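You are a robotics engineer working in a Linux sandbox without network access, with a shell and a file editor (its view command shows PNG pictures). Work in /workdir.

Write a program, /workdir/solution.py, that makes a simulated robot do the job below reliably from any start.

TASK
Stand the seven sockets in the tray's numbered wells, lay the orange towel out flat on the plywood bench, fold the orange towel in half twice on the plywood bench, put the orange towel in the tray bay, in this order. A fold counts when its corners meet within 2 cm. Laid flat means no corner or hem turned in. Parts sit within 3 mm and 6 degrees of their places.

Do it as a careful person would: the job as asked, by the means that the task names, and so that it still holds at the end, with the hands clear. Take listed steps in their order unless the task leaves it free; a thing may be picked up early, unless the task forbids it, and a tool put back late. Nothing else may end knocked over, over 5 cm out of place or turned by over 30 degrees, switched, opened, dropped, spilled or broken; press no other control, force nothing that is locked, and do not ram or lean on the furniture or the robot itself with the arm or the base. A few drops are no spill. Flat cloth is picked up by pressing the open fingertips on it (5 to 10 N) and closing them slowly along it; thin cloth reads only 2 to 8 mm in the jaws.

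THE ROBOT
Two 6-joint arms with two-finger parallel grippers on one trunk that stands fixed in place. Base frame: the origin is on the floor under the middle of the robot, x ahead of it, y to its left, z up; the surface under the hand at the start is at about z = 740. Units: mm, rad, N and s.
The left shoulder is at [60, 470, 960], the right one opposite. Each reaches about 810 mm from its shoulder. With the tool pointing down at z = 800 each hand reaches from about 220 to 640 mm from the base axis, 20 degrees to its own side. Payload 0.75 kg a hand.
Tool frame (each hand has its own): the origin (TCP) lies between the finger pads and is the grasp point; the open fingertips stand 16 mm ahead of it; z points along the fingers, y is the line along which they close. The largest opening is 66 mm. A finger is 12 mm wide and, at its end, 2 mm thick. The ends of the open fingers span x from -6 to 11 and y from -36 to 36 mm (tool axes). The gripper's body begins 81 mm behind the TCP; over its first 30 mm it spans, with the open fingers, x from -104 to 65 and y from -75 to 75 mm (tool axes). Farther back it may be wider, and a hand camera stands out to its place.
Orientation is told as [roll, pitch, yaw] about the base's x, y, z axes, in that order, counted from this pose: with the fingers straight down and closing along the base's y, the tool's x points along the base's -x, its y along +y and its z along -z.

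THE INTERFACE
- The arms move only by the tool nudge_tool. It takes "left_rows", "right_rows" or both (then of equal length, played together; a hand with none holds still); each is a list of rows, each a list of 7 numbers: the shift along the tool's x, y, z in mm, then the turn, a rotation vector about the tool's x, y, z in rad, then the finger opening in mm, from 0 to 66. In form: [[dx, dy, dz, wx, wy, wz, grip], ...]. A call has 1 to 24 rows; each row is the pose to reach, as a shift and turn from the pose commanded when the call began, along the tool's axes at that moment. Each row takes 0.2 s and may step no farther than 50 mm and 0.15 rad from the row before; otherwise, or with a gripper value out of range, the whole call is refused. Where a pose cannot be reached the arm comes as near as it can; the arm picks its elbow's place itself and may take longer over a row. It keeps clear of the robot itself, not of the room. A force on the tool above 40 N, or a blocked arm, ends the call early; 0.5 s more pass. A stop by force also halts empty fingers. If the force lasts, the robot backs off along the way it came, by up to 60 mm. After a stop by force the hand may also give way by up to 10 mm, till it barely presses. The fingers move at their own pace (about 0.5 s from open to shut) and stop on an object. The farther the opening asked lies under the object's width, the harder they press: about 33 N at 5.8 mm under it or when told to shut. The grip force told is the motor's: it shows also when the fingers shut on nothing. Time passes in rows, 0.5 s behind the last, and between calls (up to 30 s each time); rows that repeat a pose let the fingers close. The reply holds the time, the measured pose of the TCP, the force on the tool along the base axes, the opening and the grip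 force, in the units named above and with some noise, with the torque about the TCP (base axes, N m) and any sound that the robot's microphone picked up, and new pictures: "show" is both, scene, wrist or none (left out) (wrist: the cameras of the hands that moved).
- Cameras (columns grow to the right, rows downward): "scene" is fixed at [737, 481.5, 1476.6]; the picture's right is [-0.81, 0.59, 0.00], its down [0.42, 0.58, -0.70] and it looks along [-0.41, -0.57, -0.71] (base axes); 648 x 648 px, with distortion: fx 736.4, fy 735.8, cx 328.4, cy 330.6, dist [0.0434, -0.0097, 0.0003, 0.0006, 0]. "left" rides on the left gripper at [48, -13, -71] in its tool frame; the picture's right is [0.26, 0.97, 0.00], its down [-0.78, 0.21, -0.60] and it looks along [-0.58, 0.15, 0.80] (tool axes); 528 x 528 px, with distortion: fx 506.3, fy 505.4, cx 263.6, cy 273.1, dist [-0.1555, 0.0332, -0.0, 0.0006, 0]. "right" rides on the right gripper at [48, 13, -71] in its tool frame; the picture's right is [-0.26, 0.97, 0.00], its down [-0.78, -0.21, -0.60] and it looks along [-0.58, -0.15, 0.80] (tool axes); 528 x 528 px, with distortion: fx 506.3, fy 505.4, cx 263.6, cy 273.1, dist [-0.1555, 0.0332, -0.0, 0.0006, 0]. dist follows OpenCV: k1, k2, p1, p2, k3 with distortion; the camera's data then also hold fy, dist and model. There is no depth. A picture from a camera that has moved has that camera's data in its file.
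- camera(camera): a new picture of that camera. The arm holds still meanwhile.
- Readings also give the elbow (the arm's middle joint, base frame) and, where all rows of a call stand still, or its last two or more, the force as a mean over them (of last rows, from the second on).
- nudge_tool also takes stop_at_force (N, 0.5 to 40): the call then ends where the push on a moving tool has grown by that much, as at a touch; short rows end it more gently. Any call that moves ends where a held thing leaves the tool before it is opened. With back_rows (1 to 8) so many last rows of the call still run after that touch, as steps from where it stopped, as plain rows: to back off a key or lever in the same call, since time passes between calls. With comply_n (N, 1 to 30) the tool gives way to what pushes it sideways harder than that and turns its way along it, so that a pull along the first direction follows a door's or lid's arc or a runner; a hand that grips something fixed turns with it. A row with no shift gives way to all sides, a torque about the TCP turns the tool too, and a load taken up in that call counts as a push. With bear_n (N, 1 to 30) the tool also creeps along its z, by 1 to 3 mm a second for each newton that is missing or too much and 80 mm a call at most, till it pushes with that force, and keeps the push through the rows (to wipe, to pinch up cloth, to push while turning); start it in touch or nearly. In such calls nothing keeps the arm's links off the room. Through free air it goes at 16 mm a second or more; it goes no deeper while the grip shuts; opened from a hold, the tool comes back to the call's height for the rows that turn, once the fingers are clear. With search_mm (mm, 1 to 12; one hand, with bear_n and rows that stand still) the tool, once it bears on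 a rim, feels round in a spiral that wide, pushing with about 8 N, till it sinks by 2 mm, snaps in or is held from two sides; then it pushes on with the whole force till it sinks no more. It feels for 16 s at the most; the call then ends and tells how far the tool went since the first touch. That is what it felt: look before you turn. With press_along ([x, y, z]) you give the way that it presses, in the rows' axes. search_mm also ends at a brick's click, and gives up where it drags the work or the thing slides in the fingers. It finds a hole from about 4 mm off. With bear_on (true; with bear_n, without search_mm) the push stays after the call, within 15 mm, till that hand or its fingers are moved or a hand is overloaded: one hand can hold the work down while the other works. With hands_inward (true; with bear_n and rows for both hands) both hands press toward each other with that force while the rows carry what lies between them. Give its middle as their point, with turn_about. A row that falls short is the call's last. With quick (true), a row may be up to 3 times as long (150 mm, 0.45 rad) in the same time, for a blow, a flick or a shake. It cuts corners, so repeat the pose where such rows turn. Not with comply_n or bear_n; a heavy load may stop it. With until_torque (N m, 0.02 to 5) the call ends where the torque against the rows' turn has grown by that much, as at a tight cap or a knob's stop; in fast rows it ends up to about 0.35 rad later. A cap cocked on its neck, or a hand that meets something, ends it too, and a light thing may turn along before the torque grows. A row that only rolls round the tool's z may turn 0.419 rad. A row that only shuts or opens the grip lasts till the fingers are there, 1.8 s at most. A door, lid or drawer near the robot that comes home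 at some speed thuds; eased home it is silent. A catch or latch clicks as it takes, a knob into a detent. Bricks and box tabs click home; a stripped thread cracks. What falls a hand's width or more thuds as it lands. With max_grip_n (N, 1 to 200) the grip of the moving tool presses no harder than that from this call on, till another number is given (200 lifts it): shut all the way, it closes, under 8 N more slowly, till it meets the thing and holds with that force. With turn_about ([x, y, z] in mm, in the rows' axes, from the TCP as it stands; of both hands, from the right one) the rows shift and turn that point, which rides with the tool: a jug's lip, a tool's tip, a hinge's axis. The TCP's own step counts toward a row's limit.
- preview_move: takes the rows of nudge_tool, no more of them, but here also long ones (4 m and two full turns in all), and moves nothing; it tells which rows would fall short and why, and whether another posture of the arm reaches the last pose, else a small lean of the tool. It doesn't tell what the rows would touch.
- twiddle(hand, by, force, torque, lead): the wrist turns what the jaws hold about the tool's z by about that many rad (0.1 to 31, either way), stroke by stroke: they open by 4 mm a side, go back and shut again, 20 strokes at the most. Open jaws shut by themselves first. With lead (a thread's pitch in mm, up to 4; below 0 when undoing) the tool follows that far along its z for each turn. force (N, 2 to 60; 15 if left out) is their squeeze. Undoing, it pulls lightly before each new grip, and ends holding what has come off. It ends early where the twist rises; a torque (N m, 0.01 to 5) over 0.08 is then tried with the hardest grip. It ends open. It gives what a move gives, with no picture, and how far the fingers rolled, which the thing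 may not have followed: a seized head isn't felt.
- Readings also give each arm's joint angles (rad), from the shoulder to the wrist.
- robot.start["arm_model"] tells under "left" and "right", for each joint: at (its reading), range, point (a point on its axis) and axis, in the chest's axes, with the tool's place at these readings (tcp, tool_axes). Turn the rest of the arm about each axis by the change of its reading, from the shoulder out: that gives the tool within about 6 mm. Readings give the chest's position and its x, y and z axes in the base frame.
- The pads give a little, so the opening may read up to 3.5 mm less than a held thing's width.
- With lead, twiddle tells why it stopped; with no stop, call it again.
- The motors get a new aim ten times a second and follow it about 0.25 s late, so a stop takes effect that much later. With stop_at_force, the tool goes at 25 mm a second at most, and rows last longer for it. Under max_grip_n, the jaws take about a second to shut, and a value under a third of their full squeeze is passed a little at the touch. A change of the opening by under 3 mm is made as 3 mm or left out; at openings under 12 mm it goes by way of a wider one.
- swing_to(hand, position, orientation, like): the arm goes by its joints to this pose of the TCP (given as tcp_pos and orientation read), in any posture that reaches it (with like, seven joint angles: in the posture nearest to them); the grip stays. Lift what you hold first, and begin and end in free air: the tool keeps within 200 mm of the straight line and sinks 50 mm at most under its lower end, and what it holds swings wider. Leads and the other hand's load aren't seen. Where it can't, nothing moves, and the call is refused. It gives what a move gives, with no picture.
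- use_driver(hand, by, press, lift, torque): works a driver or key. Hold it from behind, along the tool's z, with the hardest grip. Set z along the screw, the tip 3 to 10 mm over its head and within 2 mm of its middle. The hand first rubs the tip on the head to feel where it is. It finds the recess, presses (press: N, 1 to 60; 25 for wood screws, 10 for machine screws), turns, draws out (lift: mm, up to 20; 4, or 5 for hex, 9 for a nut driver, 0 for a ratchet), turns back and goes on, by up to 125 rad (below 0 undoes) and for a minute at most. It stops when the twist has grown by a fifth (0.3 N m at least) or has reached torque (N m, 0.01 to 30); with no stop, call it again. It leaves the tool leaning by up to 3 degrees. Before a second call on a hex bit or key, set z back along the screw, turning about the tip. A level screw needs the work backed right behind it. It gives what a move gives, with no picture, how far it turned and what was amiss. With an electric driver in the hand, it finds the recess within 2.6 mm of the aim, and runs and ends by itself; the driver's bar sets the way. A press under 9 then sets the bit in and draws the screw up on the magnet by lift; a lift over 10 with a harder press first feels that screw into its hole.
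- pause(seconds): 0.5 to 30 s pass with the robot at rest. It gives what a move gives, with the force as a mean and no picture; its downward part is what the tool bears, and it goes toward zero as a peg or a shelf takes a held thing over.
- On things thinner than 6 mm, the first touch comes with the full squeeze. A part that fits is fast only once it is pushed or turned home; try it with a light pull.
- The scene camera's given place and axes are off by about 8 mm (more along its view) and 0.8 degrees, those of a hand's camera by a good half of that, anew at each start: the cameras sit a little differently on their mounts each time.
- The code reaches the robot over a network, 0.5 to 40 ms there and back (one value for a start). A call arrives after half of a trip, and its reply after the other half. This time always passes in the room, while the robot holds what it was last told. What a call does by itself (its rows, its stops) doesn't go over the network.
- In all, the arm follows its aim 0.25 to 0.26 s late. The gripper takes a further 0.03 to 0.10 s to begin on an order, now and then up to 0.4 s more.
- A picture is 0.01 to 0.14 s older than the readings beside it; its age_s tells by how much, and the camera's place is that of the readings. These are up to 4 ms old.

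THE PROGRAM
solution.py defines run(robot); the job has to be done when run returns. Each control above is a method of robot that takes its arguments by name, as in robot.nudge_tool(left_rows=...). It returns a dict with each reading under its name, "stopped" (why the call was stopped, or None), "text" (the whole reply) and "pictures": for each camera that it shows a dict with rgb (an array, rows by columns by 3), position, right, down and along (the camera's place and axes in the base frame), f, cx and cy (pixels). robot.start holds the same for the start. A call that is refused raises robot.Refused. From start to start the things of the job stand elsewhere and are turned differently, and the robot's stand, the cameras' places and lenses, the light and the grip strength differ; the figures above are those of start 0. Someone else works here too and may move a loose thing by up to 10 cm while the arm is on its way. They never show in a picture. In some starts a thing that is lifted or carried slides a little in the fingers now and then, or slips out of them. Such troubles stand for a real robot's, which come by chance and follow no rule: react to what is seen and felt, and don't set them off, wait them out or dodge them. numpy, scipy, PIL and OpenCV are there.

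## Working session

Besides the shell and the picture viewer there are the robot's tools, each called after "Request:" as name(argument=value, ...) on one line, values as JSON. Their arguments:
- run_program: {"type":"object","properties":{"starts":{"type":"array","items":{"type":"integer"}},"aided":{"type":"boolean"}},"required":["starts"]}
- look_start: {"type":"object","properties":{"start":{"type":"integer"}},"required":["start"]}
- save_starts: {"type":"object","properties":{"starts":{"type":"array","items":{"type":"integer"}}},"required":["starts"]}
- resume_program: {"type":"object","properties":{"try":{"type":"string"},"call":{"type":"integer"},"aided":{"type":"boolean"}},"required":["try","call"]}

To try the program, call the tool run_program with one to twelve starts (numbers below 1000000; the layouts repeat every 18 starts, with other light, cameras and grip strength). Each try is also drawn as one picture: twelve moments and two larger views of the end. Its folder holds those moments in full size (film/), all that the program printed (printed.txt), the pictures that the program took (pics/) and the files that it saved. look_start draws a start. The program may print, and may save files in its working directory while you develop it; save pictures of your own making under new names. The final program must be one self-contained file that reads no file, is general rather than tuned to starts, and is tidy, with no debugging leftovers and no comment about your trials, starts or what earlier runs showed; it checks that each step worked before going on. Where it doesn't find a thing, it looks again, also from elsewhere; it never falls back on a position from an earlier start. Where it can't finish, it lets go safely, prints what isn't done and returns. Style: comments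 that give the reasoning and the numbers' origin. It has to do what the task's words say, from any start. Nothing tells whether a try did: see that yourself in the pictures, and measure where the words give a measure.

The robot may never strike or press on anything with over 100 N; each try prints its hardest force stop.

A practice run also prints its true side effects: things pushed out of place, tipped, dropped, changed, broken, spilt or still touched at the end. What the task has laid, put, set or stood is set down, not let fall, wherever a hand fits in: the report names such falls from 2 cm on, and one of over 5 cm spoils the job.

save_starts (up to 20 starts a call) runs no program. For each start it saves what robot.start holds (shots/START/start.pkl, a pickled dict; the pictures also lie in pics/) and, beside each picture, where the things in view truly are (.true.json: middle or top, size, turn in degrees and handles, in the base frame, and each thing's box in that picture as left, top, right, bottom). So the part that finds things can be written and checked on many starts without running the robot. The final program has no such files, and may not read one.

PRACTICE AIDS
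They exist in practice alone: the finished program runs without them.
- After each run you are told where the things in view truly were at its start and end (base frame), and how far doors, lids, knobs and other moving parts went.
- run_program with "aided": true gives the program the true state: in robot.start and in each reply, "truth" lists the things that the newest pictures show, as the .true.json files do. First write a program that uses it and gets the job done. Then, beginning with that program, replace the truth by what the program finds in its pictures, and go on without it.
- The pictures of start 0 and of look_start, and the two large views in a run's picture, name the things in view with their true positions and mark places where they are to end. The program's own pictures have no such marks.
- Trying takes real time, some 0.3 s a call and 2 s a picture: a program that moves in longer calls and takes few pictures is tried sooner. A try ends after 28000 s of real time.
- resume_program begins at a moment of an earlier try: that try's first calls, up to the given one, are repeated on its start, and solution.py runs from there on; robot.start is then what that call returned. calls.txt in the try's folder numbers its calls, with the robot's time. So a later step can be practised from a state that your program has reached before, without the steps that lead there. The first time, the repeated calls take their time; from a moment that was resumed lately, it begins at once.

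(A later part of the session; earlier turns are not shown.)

Request:
run_program(starts=[115,101,104,105,91,93], aided=true)

```text
start 115: the program ran to its end; ended at 1335 s after 638 calls; force stops 0; side effects: none; picture: runs/047_start115/film.png
truly, at the start (base frame, mm): eleven millimetre socket middle [296.0, -10.0, 758.0], turned 20.0 degrees; thirteen millimetre socket middle [346.0, -321.0, 759.0], turned 14.0 degrees; fifteen millimetre socket middle [342.0, 53.0, 760.0], turned 80.0 degrees; seventeen millimetre socket middle [289.0, 154.0, 760.0], turned -101.0 degrees; nineteen millimetre socket middle [296.0, 104.0, 761.0], turned 170.0 degrees; twenty-two millimetre socket middle [310.0, -58.0, 762.0], turned -64.0 degrees; twenty-four millimetre socket middle [311.0, -169.0, 762.0], turned 145.0 degrees; orange towel middle [505.0, -297.0, 760.0], its own corners [[544.0, -317.0, 743.0], [581.0, -206.0, 743.0], [344.0, -308.0, 743.0], [519.0, -434.0, 743.0]], 27% lying open; plywood bench top [600.0, -140.0, 740.0], turned 90.0 degrees; tray bay top [527.0, 23.0, 748.0], turned -90.0 degrees; call-out tray middle [502.0, 23.0, 760.0], turned -90.0 degrees; red tape gun middle [458.0, 269.0, 769.0], turned 2.0 degrees
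truly, at the end (base frame, mm): eleven millimetre socket middle [402.0, 145.0, 766.0], turned 38.0 degrees; thirteen millimetre socket middle [403.0, 114.0, 767.0], turned 6.0 degrees; fifteen millimetre socket middle [402.0, 79.0, 768.0], turned 67.0 degrees; seventeen millimetre socket middle [402.0, 42.0, 768.0], turned -99.0 degrees; nineteen millimetre socket middle [402.0, 2.0, 769.0], turned -179.0 degrees; twenty-two millimetre socket middle [402.0, -41.0, 770.0], turned -51.0 degrees; twenty-four millimetre socket middle [402.0, -89.0, 770.0], turned 131.0 degrees; orange towel middle [381.0, -342.0, 753.0], its own corners [[428.0, -138.0, 757.0], [366.0, -418.0, 776.0], [331.0, -582.0, 745.0], [485.0, -381.0, 743.0]], 38% lying open; plywood bench top [600.0, -140.0, 740.0], turned 90.0 degrees; tray bay top [527.0, 23.0, 748.0], turned -90.0 degrees; brown carton back bottom flap middle [366.0, 475.0, 751.0], turned to 0.0 degrees (shut 90.0, open 0.0); brown carton right bottom flap middle [370.0, 440.0, 744.0], turned to -0.0 degrees (shut 90.0, open 0.0); brown carton back wall middle [455.0, 475.0, 751.0], turned to 178.0 degrees (shut 90.0, open 0.0); red tape gun middle [458.0, 269.0, 769.0], turned 2.0 degrees
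truly, parts that move: brown carton back bottom flap turns from 90 (shut) to 0 (open) degrees: 0 at the start, 0 to 0 on the way, 0 at the end; brown carton right wall turns from 90 (shut) to 0 (open) degrees: 2 at the start, 2 to 2 on the way, 2 at the end; brown carton back wall turns from 90 (shut) to 0 (open) degrees: 178 at the start, 178 to 178 on the way, 178 at the end; brown carton back top flap turns from 90 (shut) to 0 (open) degrees: 0 at the start, 0 to 0 on the way, 0 at the end; brown carton right bottom flap turns from 90 (shut) to 0 (open) degrees: -0 at the start, -0 to -0 on the way, -0 at the end; brown carton right top flap turns from 90 (shut) to 0 (open) degrees: -0 at the start, -0 to -0 on the way, -0 at the end

start 101: the program ran to its end; ended at 1361 s after 698 calls; force stops 0; side effects: none; picture: runs/047_start101/film.png
truly, at the start (base frame, mm): eleven millimetre socket middle [373.0, 64.0, 758.0], turned -134.0 degrees; thirteen millimetre socket middle [321.0, -17.0, 759.0], turned 43.0 degrees; fifteen millimetre socket middle [348.0, 115.0, 760.0], turned 88.0 degrees; seventeen millimetre socket middle [387.0, 107.0, 760.0], turned 180.0 degrees; nineteen millimetre socket middle [349.0, 161.0, 761.0], turned 49.0 degrees; twenty-two millimetre socket middle [382.0, 5.0, 762.0], turned 97.0 degrees; twenty-four millimetre socket middle [386.0, -213.0, 762.0], turned 0.0 degrees; orange towel middle [527.0, -201.0, 762.0], its own corners [[557.0, -231.0, 743.0], [619.0, -133.0, 743.0], [378.0, -192.0, 744.0], [561.0, -327.0, 743.0]], 25% lying open; plywood bench top [650.0, -40.0, 740.0], turned 90.0 degrees; tray bay top [577.0, 123.0, 748.0], turned -90.0 degrees; call-out tray middle [552.0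, 123.0, 760.0], turned -90.0 degrees; red tape gun middle [509.0, 369.0, 769.0], turned 2.0 degrees
truly, at the end (base frame, mm): eleven millimetre socket middle [452.0, 245.0, 766.0], turned -120.0 degrees; thirteen millimetre socket middle [452.0, 213.0, 767.0], turned 74.0 degrees; fifteen millimetre socket middle [453.0, 180.0, 768.0], turned 75.0 degrees; seventeen millimetre socket middle [452.0, 143.0, 768.0], turned 164.0 degrees; nineteen millimetre socket middle [452.0, 103.0, 769.0], turned 48.0 degrees; twenty-two millimetre socket middle [452.0, 60.0, 770.0], turned 105.0 degrees; twenty-four millimetre socket middle [453.0, 11.0, 770.0], turned -8.0 degrees; orange towel middle [390.0, -150.0, 765.0], its own corners [[350.0, -222.0, 758.0], [380.0, -215.0, 743.0], [426.0, -219.0, 743.0], [398.0, -153.0, 742.0]], 19% lying open; plywood bench top [650.0, -40.0, 740.0], turned 90.0 degrees; tray bay top [577.0, 123.0, 748.0], turned -90.0 degrees; red tape gun middle [509.0, 369.0, 769.0], turned 2.0 degrees; brown carton right bottom flap middle [420.0, 540.0, 744.0], turned to -0.0 degrees (shut 90.0, open 0.0); brown carton back bottom flap middle [416.0, 575.0, 751.0], turned to 0.0 degrees (shut 90.0, open 0.0); brown carton back wall middle [505.0, 575.0, 751.0], turned to 178.0 degrees (shut 90.0, open 0.0); brown carton right top flap middle [590.0, 540.0, 744.0], turned to -0.0 degrees (shut 90.0, open 0.0); blue t-shirt middle [526.0, -643.0, 768.0], its own corners (two of the hem, then the upper outer ends) [[441.0, -644.0, 741.0], [552.0, -606.0, 741.0], [425.0, -783.0, 748.0], [479.0, -522.0, 741.0]], the middle of its top edge [669.0, -707.0, 742.0], 21% lying open
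truly, parts that move: brown carton right bottom flap turns from 90 (shut) to 0 (open) degrees: -0 at the start, -0 to -0 on the way, -0 at the end; brown carton back bottom flap turns from 90 (shut) to 0 (open) degrees: 0 at the start, 0 to 0 on the way, 0 at the end; brown carton back wall turns from 90 (shut) to 0 (open) degrees: 178 at the start, 178 to 178 on the way, 178 at the end; brown carton right top flap turns from 90 (shut) to 0 (open) degrees: -0 at the start, -0 to -0 on the way, -0 at the end; brown carton back top flap turns from 90 (shut) to 0 (open) degrees: 0 at the start, 0 to 0 on the way, 0 at the end; brown carton right wall turns from 90 (shut) to 0 (open) degrees: 2 at the start, 2 to 2 on the way, 2 at the end

start 104: the program ran to its end; ended at 1472 s after 787 calls; force stops 0; side effects: none; picture: runs/047_start104/film.png
truly, at the start (base frame, mm): eleven millimetre socket middle [377.0, 102.0, 758.0], turned 56.0 degrees; thirteen millimetre socket middle [387.0, 185.0, 759.0], turned -31.0 degrees; fifteen millimetre socket middle [321.0, 271.0, 760.0], turned 59.0 degrees; seventeen millimetre socket middle [376.0, 300.0, 760.0], turned -86.0 degrees; nineteen millimetre socket middle [375.0, 234.0, 761.0], turned 54.0 degrees; twenty-two millimetre socket middle [373.0, 20.0, 762.0], turned 173.0 degrees; twenty-four millimetre socket middle [362.0, -93.0, 762.0], turned 26.0 degrees; orange towel middle [567.0, -154.0, 761.0], its own corners [[597.0, -184.0, 743.0], [659.0, -86.0, 743.0], [406.0, -155.0, 744.0], [588.0, -283.0, 743.0]], 27% lying open; plywood bench top [650.0, 10.0, 740.0], turned 90.0 degrees; tray bay top [577.0, 173.0, 748.0], turned -90.0 degrees; call-out tray middle [552.0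, 173.0, 760.0], turned -90.0 degrees; red tape gun middle [508.0, 419.0, 769.0], turned 2.0 degrees
truly, at the end (base frame, mm): eleven millimetre socket middle [451.0, 299.0, 766.0], turned 81.0 degrees; thirteen millimetre socket middle [451.0, 268.0, 767.0], turned -27.0 degrees; fifteen millimetre socket middle [451.0, 234.0, 768.0], turned 56.0 degrees; seventeen millimetre socket middle [450.0, 195.0, 768.0], turned -93.0 degrees; nineteen millimetre socket middle [450.0, 157.0, 769.0], turned 50.0 degrees; twenty-two millimetre socket middle [451.0, 113.0, 770.0], turned -180.0 degrees; twenty-four millimetre socket middle [449.0, 67.0, 770.0], turned 42.0 degrees; orange towel middle [584.0, 171.0, 760.0], its own corners [[519.0, 275.0, 763.0], [500.0, 257.0, 764.0], [508.0, 276.0, 751.0], [516.0, 280.0, 757.0]], 27% lying open; plywood bench top [650.0, 10.0, 740.0], turned 90.0 degrees; tray bay top [575.0, 176.0, 748.0], turned -91.0 degrees; red tape gun middle [508.0, 419.0, 769.0], turned 2.0 degrees; blue t-shirt middle [527.0, -592.0, 768.0], its own corners (two of the hem, then the upper outer ends) [[441.0, -593.0, 741.0], [552.0, -556.0, 741.0], [426.0, -733.0, 748.0], [479.0, -472.0, 741.0]], the middle of its top edge [669.0, -656.0, 742.0], 21% lying open; call-out tray middle [550.0, 177.0, 760.0], turned -91.0 degrees
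truly, parts that move: brown carton back top flap turns from 90 (shut) to 0 (open) degrees: 0 at the start, 0 to 0 on the way, 0 at the end; brown carton right wall turns from 90 (shut) to 0 (open) degrees: 2 at the start, 2 to 2 on the way, 2 at the end; brown carton back wall turns from 90 (shut) to 0 (open) degrees: 178 at the start, 178 to 178 on the way, 178 at the end; brown carton back bottom flap turns from 90 (shut) to 0 (open) degrees: 0 at the start, 0 to 0 on the way, 0 at the end

start 105: the program ran to its end; ended at 1043 s after 621 calls; force stops 0; side effects: none; picture: runs/047_start105/film.png
truly, at the start (base frame, mm): eleven millimetre socket middle [425.0, -139.0, 758.0], turned -91.0 degrees; thirteen millimetre socket middle [360.0, -139.0, 759.0], turned -127.0 degrees; fifteen millimetre socket middle [337.0, 168.0, 760.0], turned 164.0 degrees; seventeen millimetre socket middle [328.0, 51.0, 760.0], turned -178.0 degrees; nineteen millimetre socket middle [323.0, 103.0, 761.0], turned -32.0 degrees; twenty-two millimetre socket middle [325.0, -57.0, 762.0], turned 65.0 degrees; twenty-four millimetre socket middle [305.0, -210.0, 762.0], turned -107.0 degrees; orange towel middle [524.0, -251.0, 762.0], its own corners [[567.0, -266.0, 743.0], [576.0, -149.0, 743.0], [389.0, -297.0, 743.0], [608.0, -356.0, 743.0]], 23% lying open; plywood bench top [600.0, -90.0, 740.0], turned 90.0 degrees; tray bay top [527.0, 73.0, 748.0], turned -90.0 degrees; call-out tray middle [502.0, 73.0, 760.0], turned -90.0 degrees; red tape gun middle [459.0, 319.0, 769.0], turned 2.0 degrees
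truly, at the end (base frame, mm): eleven millimetre socket middle [402.0, 194.0, 766.0], turned -51.0 degrees; thirteen millimetre socket middle [401.0, 163.0, 767.0], turned -132.0 degrees; fifteen millimetre socket middle [402.0, 129.0, 768.0], turned 172.0 degrees; seventeen millimetre socket middle [403.0, 92.0, 768.0], turned -165.0 degrees; nineteen millimetre socket middle [403.0, 50.0, 769.0], turned -42.0 degrees; twenty-two millimetre socket middle [402.0, 9.0, 770.0], turned 107.0 degrees; twenty-four millimetre socket middle [402.0, -39.0, 770.0], turned -96.0 degrees; orange towel middle [548.0, 69.0, 764.0], its own corners [[584.0, -33.0, 753.0], [618.0, -21.0, 751.0], [586.0, -49.0, 766.0], [576.0, -49.0, 754.0]], 25% lying open; plywood bench top [600.0, -90.0, 740.0], turned 90.0 degrees; tray bay top [527.0, 73.0, 748.0], turned -90.0 degrees; brown carton right bottom flap middle [370.0, 490.0, 744.0], turned to -0.0 degrees (shut 90.0, open 0.0); brown carton back bottom flap middle [366.0, 525.0, 751.0], turned to 0.0 degrees (shut 90.0, open 0.0); red tape gun middle [459.0, 319.0, 769.0], turned 2.0 degrees; brown carton back wall middle [455.0, 525.0, 751.0], turned to 178.0 degrees (shut 90.0, open 0.0); brown carton right top flap middle [540.0, 490.0, 744.0], turned to -0.0 degrees (shut 90.0, open 0.0); brown carton back top flap middle [544.0, 525.0, 751.0], turned to 0.0 degrees (shut 90.0, open 0.0)
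truly, parts that move: brown carton right bottom flap turns from 90 (shut) to 0 (open) degrees: -0 at the start, -0 to -0 on the way, -0 at the end; brown carton back bottom flap turns from 90 (shut) to 0 (open) degrees: 0 at the start, 0 to 0 on the way, 0 at the end; brown carton back wall turns from 90 (shut) to 0 (open) degrees: 178 at the start, 178 to 178 on the way, 178 at the end; brown carton right top flap turns from 90 (shut) to 0 (open) degrees: -0 at the start, -0 to -0 on the way, -0 at the end; brown carton back top flap turns from 90 (shut) to 0 (open) degrees: 0 at the start, 0 to 0 on the way, 0 at the end; brown carton right wall turns from 90 (shut) to 0 (open) degrees: 2 at the start, 2 to 2 on the way, 2 at the end

start 91: the program ran to its end; ended at 1368 s after 740 calls; force stops 0; side effects: none; picture: runs/047_start91/film.png
truly, at the start (base frame, mm): eleven millimetre socket middle [325.0, -152.0, 758.0], turned 41.0 degrees; thirteen millimetre socket middle [272.0, 320.0, 759.0], turned -174.0 degrees; fifteen millimetre socket middle [273.0, 426.0, 760.0], turned 55.0 degrees; seventeen millimetre socket middle [322.0, 289.0, 760.0], turned 128.0 degrees; nineteen millimetre socket middle [371.0, 16.0, 761.0], turned -147.0 degrees; twenty-two millimetre socket middle [329.0, 212.0, 762.0], turned 25.0 degrees; twenty-four millimetre socket middle [307.0, 53.0, 762.0], turned 67.0 degrees; orange towel middle [518.0, -94.0, 760.0], its own corners [[552.0, -121.0, 743.0], [616.0, -29.0, 743.0], [364.0, -40.0, 743.0], [504.0, -233.0, 749.0]], 28% lying open; plywood bench top [600.0, 60.0, 740.0], turned 90.0 degrees; tray bay top [527.0, 223.0, 748.0], turned -90.0 degrees; call-out tray middle [502.0, 223.0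, 760.0], turned -90.0 degrees; red tape gun middle [459.0, 469.0, 769.0], turned 2.0 degrees; brown carton right top flap middle [540.0, 640.0, 744.0], turned to -0.0 degrees (shut 90.0, open 0.0); brown carton right bottom flap middle [370.0, 640.0, 744.0], turned to -0.0 degrees (shut 90.0, open 0.0); brown carton back wall middle [455.0, 675.0, 751.0], turned to 178.0 degrees (shut 90.0, open 0.0); brown carton back top flap middle [544.0, 675.0, 751.0], turned to 0.0 degrees (shut 90.0, open 0.0)
truly, at the end (base frame, mm): eleven millimetre socket middle [402.0, 345.0, 766.0], turned 69.0 degrees; thirteen millimetre socket middle [403.0, 312.0, 767.0], turned -161.0 degrees; fifteen millimetre socket middle [402.0, 278.0, 768.0], turned 20.0 degrees; seventeen millimetre socket middle [402.0, 242.0, 768.0], turned 126.0 degrees; nineteen millimetre socket middle [403.0, 202.0, 769.0], turned -130.0 degrees; twenty-two millimetre socket middle [404.0, 159.0, 770.0], turned 17.0 degrees; twenty-four millimetre socket middle [402.0, 113.0, 770.0], turned 79.0 degrees; orange towel middle [413.0, -46.0, 766.0], its own corners [[332.0, -36.0, 775.0], [488.0, -44.0, 764.0], [476.0, -133.0, 743.0], [504.0, -59.0, 757.0]], 19% lying open; plywood bench top [600.0, 60.0, 740.0], turned 90.0 degrees; tray bay top [528.0, 223.0, 748.0], turned -90.0 degrees; red tape gun middle [459.0, 469.0, 769.0], turned 2.0 degrees; blue t-shirt middle [476.0, -543.0, 768.0], its own corners (two of the hem, then the upper outer ends) [[391.0, -544.0, 741.0], [502.0, -506.0, 741.0], [375.0, -683.0, 748.0], [429.0, -421.0, 741.0]], the middle of its top edge [619.0, -607.0, 742.0], 21% lying open; call-out tray middle [502.0, 223.0, 760.0], turned -90.0 degrees; brown carton right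 bottom flap middle [370.0, 640.0, 744.0], turned to -0.0 degrees (shut 90.0, open 0.0); brown carton back bottom flap middle [366.0, 675.0, 751.0], turned to 0.0 degrees (shut 90.0, open 0.0); brown carton back wall middle [455.0, 675.0, 751.0], turned to 178.0 degrees (shut 90.0, open 0.0)
truly, parts that move: brown carton right top flap turns from 90 (shut) to 0 (open) degrees: -0 at the start, -0 to -0 on the way, -0 at the end; brown carton right bottom flap turns from 90 (shut) to 0 (open) degrees: -0 at the start, -0 to -0 on the way, -0 at the end; brown carton back wall turns from 90 (shut) to 0 (open) degrees: 178 at the start, 178 to 178 on the way, 178 at the end; brown carton back top flap turns from 90 (shut) to 0 (open) degrees: 0 at the start, 0 to 0 on the way, 0 at the end; brown carton back bottom flap turns from 90 (shut) to 0 (open) degrees: 0 at the start, 0 to 0 on the way, 0 at the end; brown carton right wall turns from 90 (shut) to 0 (open) degrees: 2 at the start, 2 to 2 on the way, 2 at the end

start 93: the program ran to its end; ended at 1317 s after 699 calls; force stops 1, the hardest at 40 N; side effects: none; picture: runs/047_start93/film.png
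truly, at the start (base frame, mm): eleven millimetre socket middle [291.0, 93.0, 758.0], turned -165.0 degrees; thirteen millimetre socket middle [324.0, 54.0, 759.0], turned 177.0 degrees; fifteen millimetre socket middle [271.0, 303.0, 760.0], turned -110.0 degrees; seventeen millimetre socket middle [333.0, 156.0, 760.0], turned -46.0 degrees; nineteen millimetre socket middle [320.0, 232.0, 761.0], turned 81.0 degrees; twenty-two millimetre socket middle [316.0, -2.0, 762.0], turned -114.0 degrees; twenty-four millimetre socket middle [359.0, -68.0, 762.0], turned -68.0 degrees; orange towel middle [504.0, -214.0, 760.0], its own corners [[540.0, -242.0, 743.0], [603.0, -150.0, 743.0], [352.0, -153.0, 743.0], [487.0, -349.0, 749.0]], 28% lying open; plywood bench top [600.0, -40.0, 740.0], turned 90.0 degrees; tray bay top [527.0, 123.0, 748.0], turned -90.0 degrees; call-out tray middle [502.0, 123.0, 760.0], turned -90.0 degrees
truly, at the end (base frame, mm): eleven millimetre socket middle [402.0, 245.0, 766.0], turned -127.0 degrees; thirteen millimetre socket middle [402.0, 214.0, 767.0], turned -165.0 degrees; fifteen millimetre socket middle [403.0, 180.0, 768.0], turned -124.0 degrees; seventeen millimetre socket middle [402.0, 143.0, 768.0], turned -38.0 degrees; nineteen millimetre socket middle [402.0, 103.0, 769.0], turned 72.0 degrees; twenty-two millimetre socket middle [402.0, 59.0, 770.0], turned -105.0 degrees; twenty-four millimetre socket middle [402.0, 13.0, 770.0], turned -59.0 degrees; orange towel middle [360.0, -287.0, 747.0], its own corners [[309.0, -545.0, 755.0], [540.0, -380.0, 751.0], [304.0, -16.0, 746.0], [220.0, -264.0, 736.0]], 57% lying open; plywood bench top [600.0, -40.0, 740.0], turned 90.0 degrees; tray bay top [527.0,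 123.0, 748.0], turned -90.0 degrees; red tape gun middle [459.0, 369.0, 769.0], turned 2.0 degrees; brown carton right bottom flap middle [370.0, 540.0, 744.0], turned to -0.0 degrees (shut 90.0, open 0.0); brown carton back bottom flap middle [366.0, 575.0, 751.0], turned to 0.0 degrees (shut 90.0, open 0.0); brown carton back wall middle [455.0, 575.0, 751.0], turned to 178.0 degrees (shut 90.0, open 0.0); brown carton right top flap middle [540.0, 540.0, 744.0], turned to -0.0 degrees (shut 90.0, open 0.0); blue t-shirt middle [476.0, -643.0, 768.0], its own corners (two of the hem, then the upper outer ends) [[391.0, -644.0, 741.0], [502.0, -606.0, 741.0], [375.0, -783.0, 748.0], [429.0, -522.0, 741.0]], the middle of its top edge [619.0, -707.0, 742.0], 21% lying open
truly, parts that move: brown carton right bottom flap turns from 90 (shut) to 0 (open) degrees: -0 at the start, -0 to -0 on the way, -0 at the end; brown carton back bottom flap turns from 90 (shut) to 0 (open) degrees: 0 at the start, 0 to 0 on the way, 0 at the end; brown carton right wall turns from 90 (shut) to 0 (open) degrees: 2 at the start, 2 to 2 on the way, 2 at the end; brown carton back wall turns from 90 (shut) to 0 (open) degrees: 178 at the start, 178 to 178 on the way, 178 at the end; brown carton right top flap turns from 90 (shut) to 0 (open) degrees: -0 at the start, -0 to -0 on the way, -0 at the end; brown carton back top flap turns from 90 (shut) to 0 (open) degrees: 0 at the start, 0 to 0 on the way, 0 at the end
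```

```bash
cd /workdir/runs; for d in 047_*; do echo "== $d"; grep "STATE\|STUCK\|Error\|CHECKPOINT" $d/log.txt | sed "s/STATE {'state': //; s/, 'draws.*}//; s/[}']//g" | awk '{printf "%s | ", $0}' | cut -c1-1900; echo; done
```

```text
== 047_start101
[206 271s] CHECKPOINT sockets 206 | [212 277s] heap 0.27 | [230 327s] heap 0.35 | [253 390s] heap 0.59 | [269 427s] heap 0.46 | [294 497s] heap 0.59 | [319 561s] heap 1.01 | [354 623s] strip 0.63 | [386 674s] strip 0.58 | [421 731s] strip 0.49 | [437 761s] heap 0.17 | [453 799s] heap 0.26 | [476 863s] heap 0.44 | [494 915s] heap 0.45 | [519 980s] heap 0.58 | [535 1018s] heap 0.51 | [558 1074s] heap 0.80 | [576 1112s] heap 0.80 | [607 1180s] heap 1.01 | [644 1246s] strip 0.65 | [681 1318s] strip 0.47 | 

== 047_start104
[216 278s] CHECKPOINT sockets 216 | [222 285s] heap 0.27 | [239 322s] heap 0.52 | [265 394s] heap 0.46 | [289 448s] heap 0.92 | [318 516s] heap 0.95 | [345 580s] heap 1.02 | [383 656s] strip 0.65 | [419 721s] strip 0.56 | [454 778s] strip 0.52 | [483 822s] strip 0.50 | [511 868s] strip 0.45 | [528 906s] heap 0.23 | [545 952s] heap 0.36 | [571 1022s] heap 0.66 | [586 1062s] heap 0.57 | [612 1138s] heap 0.57 | [636 1199s] heap 0.96 | [675 1280s] strip 0.64 | [711 1356s] strip 0.53 | [739 1399s] strip 0.51 | [764 1435s] packet 0.27 | 

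== 047_start105
[370 541s] CHECKPOINT sockets 370 | [376 548s] heap 0.23 | [393 601s] heap 0.41 | [412 648s] heap 0.44 | [430 693s] heap 0.48 | [451 756s] heap 0.60 | [475 816s] heap 0.98 | [510 879s] strip 0.63 | [544 933s] strip 0.53 | [555 943s] strip 0.53 | [566 953s] strip 0.53 | [591 988s] packet 0.29 | [615 1036s] bay 0.26 | 

== 047_start115
[253 349s] CHECKPOINT sockets 253 | [259 355s] heap 0.21 | [273 396s] heap 0.43 | [294 452s] heap 0.53 | [311 496s] heap 0.41 | [323 518s] heap 0.31 | [344 571s] heap 0.24 | [362 615s] heap 0.32 | [384 673s] heap 0.38 | [398 714s] heap 0.48 | [419 769s] heap 0.80 | [441 815s] heap 0.81 | [472 883s] heap 1.03 | [493 931s] heap 0.99 | [508 979s] heap 0.57 | [531 1043s] heap 0.42 | [545 1077s] heap 0.53 | [558 1118s] heap 0.41 | [579 1181s] heap 0.20 | [594 1217s] heap 0.30 | [612 1268s] heap 0.24 | 

== 047_start91
[218 267s] CHECKPOINT sockets 218 | [224 274s] heap 0.28 | [243 324s] heap 0.35 | [267 390s] heap 0.60 | [295 463s] heap 0.99 | [321 532s] heap 0.99 | [338 568s] heap 0.99 | [375 632s] strip 0.62 | [413 696s] strip 0.55 | [453 772s] strip 0.52 | [495 836s] strip 0.50 | [526 878s] strip 0.50 | [552 920s] packet 0.28 | [576 959s] bay 0.32 | [597 1013s] heap 0.26 | [614 1058s] heap 0.45 | [639 1126s] heap 0.58 | [658 1174s] heap 0.49 | [686 1236s] heap 0.97 | [713 1304s] heap 1.03 | 

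== 047_start93
[214 268s] CHECKPOINT sockets 214 | [220 276s] heap 0.24 | [237 319s] heap 0.43 | [261 383s] heap 0.59 | [287 455s] heap 0.99 | [313 518s] heap 1.00 | [339 575s] heap 1.00 | [376 639s] strip 0.60 | [411 703s] strip 0.55 | [443 754s] strip 0.49 | [474 794s] strip 0.50 | [497 831s] packet 0.27 | [517 868s] bay 0.27 | [539 915s] heap 0.26 | [556 958s] heap 0.35 | [580 1019s] heap 0.28 | [596 1056s] heap 0.40 | [618 1118s] heap 0.43 | [646 1189s] heap 0.55 | [662 1228s] heap 0.36 | [684 1287s] heap 0.58 | 
```

```bash
cd /workdir; ls; wc -l src/*.py dev/t18.py; cat dev/t18.py; cat dev/r4.py
```

```text
__pycache__
dev
log.txt
pics
runs
shots
solution.py
src
src_bak_1430
src_bak_1630
src_bak_1640
src_bak_1745
src_bak_1815
src_bak_1945
src_bak_2030
src_bak_2215
src_bak_2320
start0
   282 src/a_geometry.py
   250 src/b_arm.py
   204 src/c_tray.py
   140 src/d_cell.py
   530 src/e_sockets.py
   770 src/f_towel.py
    64 dev/t18.py
  2240 total
CAP = 1300; REC = []; P = {}; IDX = {}
def fspots(c, Q): q = c.tray.local(np.array(Q)); return np.c_[q[:, 0] + 250, -TRAY_HALF[1] - q[:, 1], q[:, 2]]
def rec(c, note, **kw):
    T = fspots(c, tell(c, note))
    if note == 'f1 drawn':
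        z = np.argsort(T[:, 2]); IDX.update(lower=z[:2][np.argsort(T[z[:2], 1])], upper=z[2:][np.argsort(T[z[2:], 1])])
    REC.append(dict(note=note, call=DEV['calls'], t=DEV['t'], T=T, idx=dict(IDX), tips=fspots(c, [a.tip for a in c.arms]), axes=[a.pose[1] for a in c.arms], gaps=[a.gap for a in c.arms], P=dict(P), **kw))
    pickle.dump(REC, open('rec.pkl', 'wb')); return T
def closeups(c, shape, before, stage): pass
class X(Job): pass
def cycle(c, rng, S):
    pick = lambda *o: o[rng.integers(len(o))]
    ahead, leftward = heading(c.tray.yaw), heading(c.tray.yaw + np.pi / 2)
    shape = c.scan(dict(heap=c.spot(170, 230), strip=c.spot(120, 240), packet=c.spot(120, 140), bay=c.tray.pos)[S['state']]); f = shape.area / LONG / SHORT
    dbg('STATE', S, f); P.clear(); P.update(set1=pick(0, 10), first=pick(0, 1), hold=45, lead=4, roll=pick(-0.4, -0.1), z2=pick(28, 34), how=pick((3.0, 5.0), (3.0, 5.0), (4.0, 8.0)))
    if S['state'] == 'heap':
        if shape.is_flat() and c.hem_poses(shape, NARROW):
            c.steps, c.let_go_at = [], []; rec(c, 'f1 start', outline=fspots(c, [t.point for t in shape.corners()]))
            c.fold_across(c.take_hem(shape, NARROW))
            if REC[-1]['note'] == 'hem laid': S.update(state='strip', draws=0, real=0, tries=0, stows=0, practice=1 if DEV['t'] < 800 else 0)
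        else: c.spread(shape)
    elif S['state'] == 'strip':
        if not shape.fits(LONG, SHORT / 2, 45, 75, 45):
            S['state'] = 'heap'
            return c.upset(shape) if f < 0.6 else c.spread(shape)
        seen = c.strip_corners(shape); T = rec(c, 'al seen', seen=seen, outline=fspots(c, [t.point for t in shape.corners()]))
        true = np.array([T[IDX['lower'], :2], T[IDX['upper'], :2]])
        good = seen is not None and np.abs(np.array(seen) - true).max() < 9; dbg('VISION', good, seen and (np.array(seen) - true).ravel())
        lower, upper = seen if good else true; off = upper - lower; dbg('OFF', off.ravel(), 'true', (true[1] - true[0]).ravel())
        arms = [arm for arm, dx in zip(c.arms, off[:, 0]) if abs(dx - 2) > 8] if S['real'] else c.arms
        if S['draws'] < S['practice']:
            S['draws'] += 1; s = pick(0, 10, 16); wanted = lower + [[27, -s], [27, -s]]; rec(c, 'al start', upper=upper, wanted=wanted, lower=lower); c.lay_anew(upper, wanted, arms)
        elif arms and S['real'] < 3:
            S['real'] += 1; wanted = lower + [[2, -9], [2, -13]]; rec(c, 'al start', upper=upper, wanted=wanted, lower=lower, arms=[a.name for a in arms]); c.lay_anew(upper, wanted, arms)
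        else:
            rec(c, 'f2 start'); c.fold_along(shape, lower, upper); S['tries'] += 1
            if REC[-1]['note'] == 'f2 laid': S['state'] = 'packet'
            elif S['tries'] > 1: S['state'] = 'bad'
    else:
        if not shape.fits(LONG / 2, SHORT / 2, 50, 60, 50): S['state'] = 'bad'
        else:
            a, b, d, e = (t.point for t in shape.corners())
            turned = S['state'] == 'bay' and c.tray.pos[1] < 50
            top, outer = c.look_at_stack(*((d, -ahead, leftward) if turned else (a, ahead, -leftward)), 4)
            rec(c, S['state'] + ' seen', top=None if top is None else c.measure(top), outer=c.measure(outer), outline=fspots(c, [a, b, d, e]))
            if S['state'] == 'bay': S['state'] = 'bad'
            else:
                c.stow(shape); S['stows'] += 1
                if REC[-1]['note'] == 'st laid': S['state'] = 'bay'
                elif S['stows'] > 1: S['state'] = 'bad'
    if S['state'] == 'bad':
        if DEV['t'] > CAP - 330: return True
        S['state'] = 'heap'; c.upset(shape)
def experiment(robot):
    c = X(robot); c.calibrate(); rng = np.random.default_rng(int(abs(robot.start['left_tcp_pos'][0]) * 10 + abs(robot.start['right_tcp_pos'][1]) * 1000))
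    try: c.stand_sockets()
    except Stuck as e: dbg('STUCK', e)
    c.park(*c.arms); checkpoint(c, 'sockets'); c.look_scene(); report_sockets(c); S = dict(state='heap'); errors = 0
    while DEV['t'] < CAP + 150 * (S['state'] != 'heap') and errors < 2:
        try:
            if cycle(c, rng, S): break
        except Exception as e:
            dbg('STUCK', traceback.format_exc()); errors += 1; c.give_up_hold()
    c.give_up_hold(); c.park(*c.arms); tell(c, 'END'); report_sockets(c)
import pickle, glob, sys, numpy as np
np.set_printoptions(precision=0, suppress=True, linewidth=220)
I=lambda a: str(np.round(a).astype(int).tolist()).replace(' ','')
for f in sorted(glob.glob(f'/workdir/runs/{sys.argv[1]}*/rec.pkl')):
    print('==',f.split('/')[-2])
    for r in pickle.load(open(f,'rb')):
        n=r['note']; T=r['T']; ix=r['idx']; s=f"#{r['call']} {n:10s}"
        if n in('f1 start',): print(s,I(r['outline'][:,:2]),'short',r['P']['short'],'follow',r['P']['follow']); continue
        if not ix: continue
        s+=f" lo {I(T[ix['lower']])} up {I(T[ix['upper']])}"
        if n.split()[1] in('drawn','over','pinched','missed'): s+=f" tips {I(r['tips'])} g {np.round(r['gaps'],1).tolist()}"
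        if 'hems' in r: s+=f" hems {I(r['hems'])}"
        if 'seen' in r: s+=f" seen {r['seen'] and I(np.array(r['seen']))} far {I(r['outline'][2:,0])}"
        if 'miss' in r: s=s[:15]+f" miss {I(r['miss'])} {r['P']['how']} follow {r['P']['follow']}"
        print(s)
```

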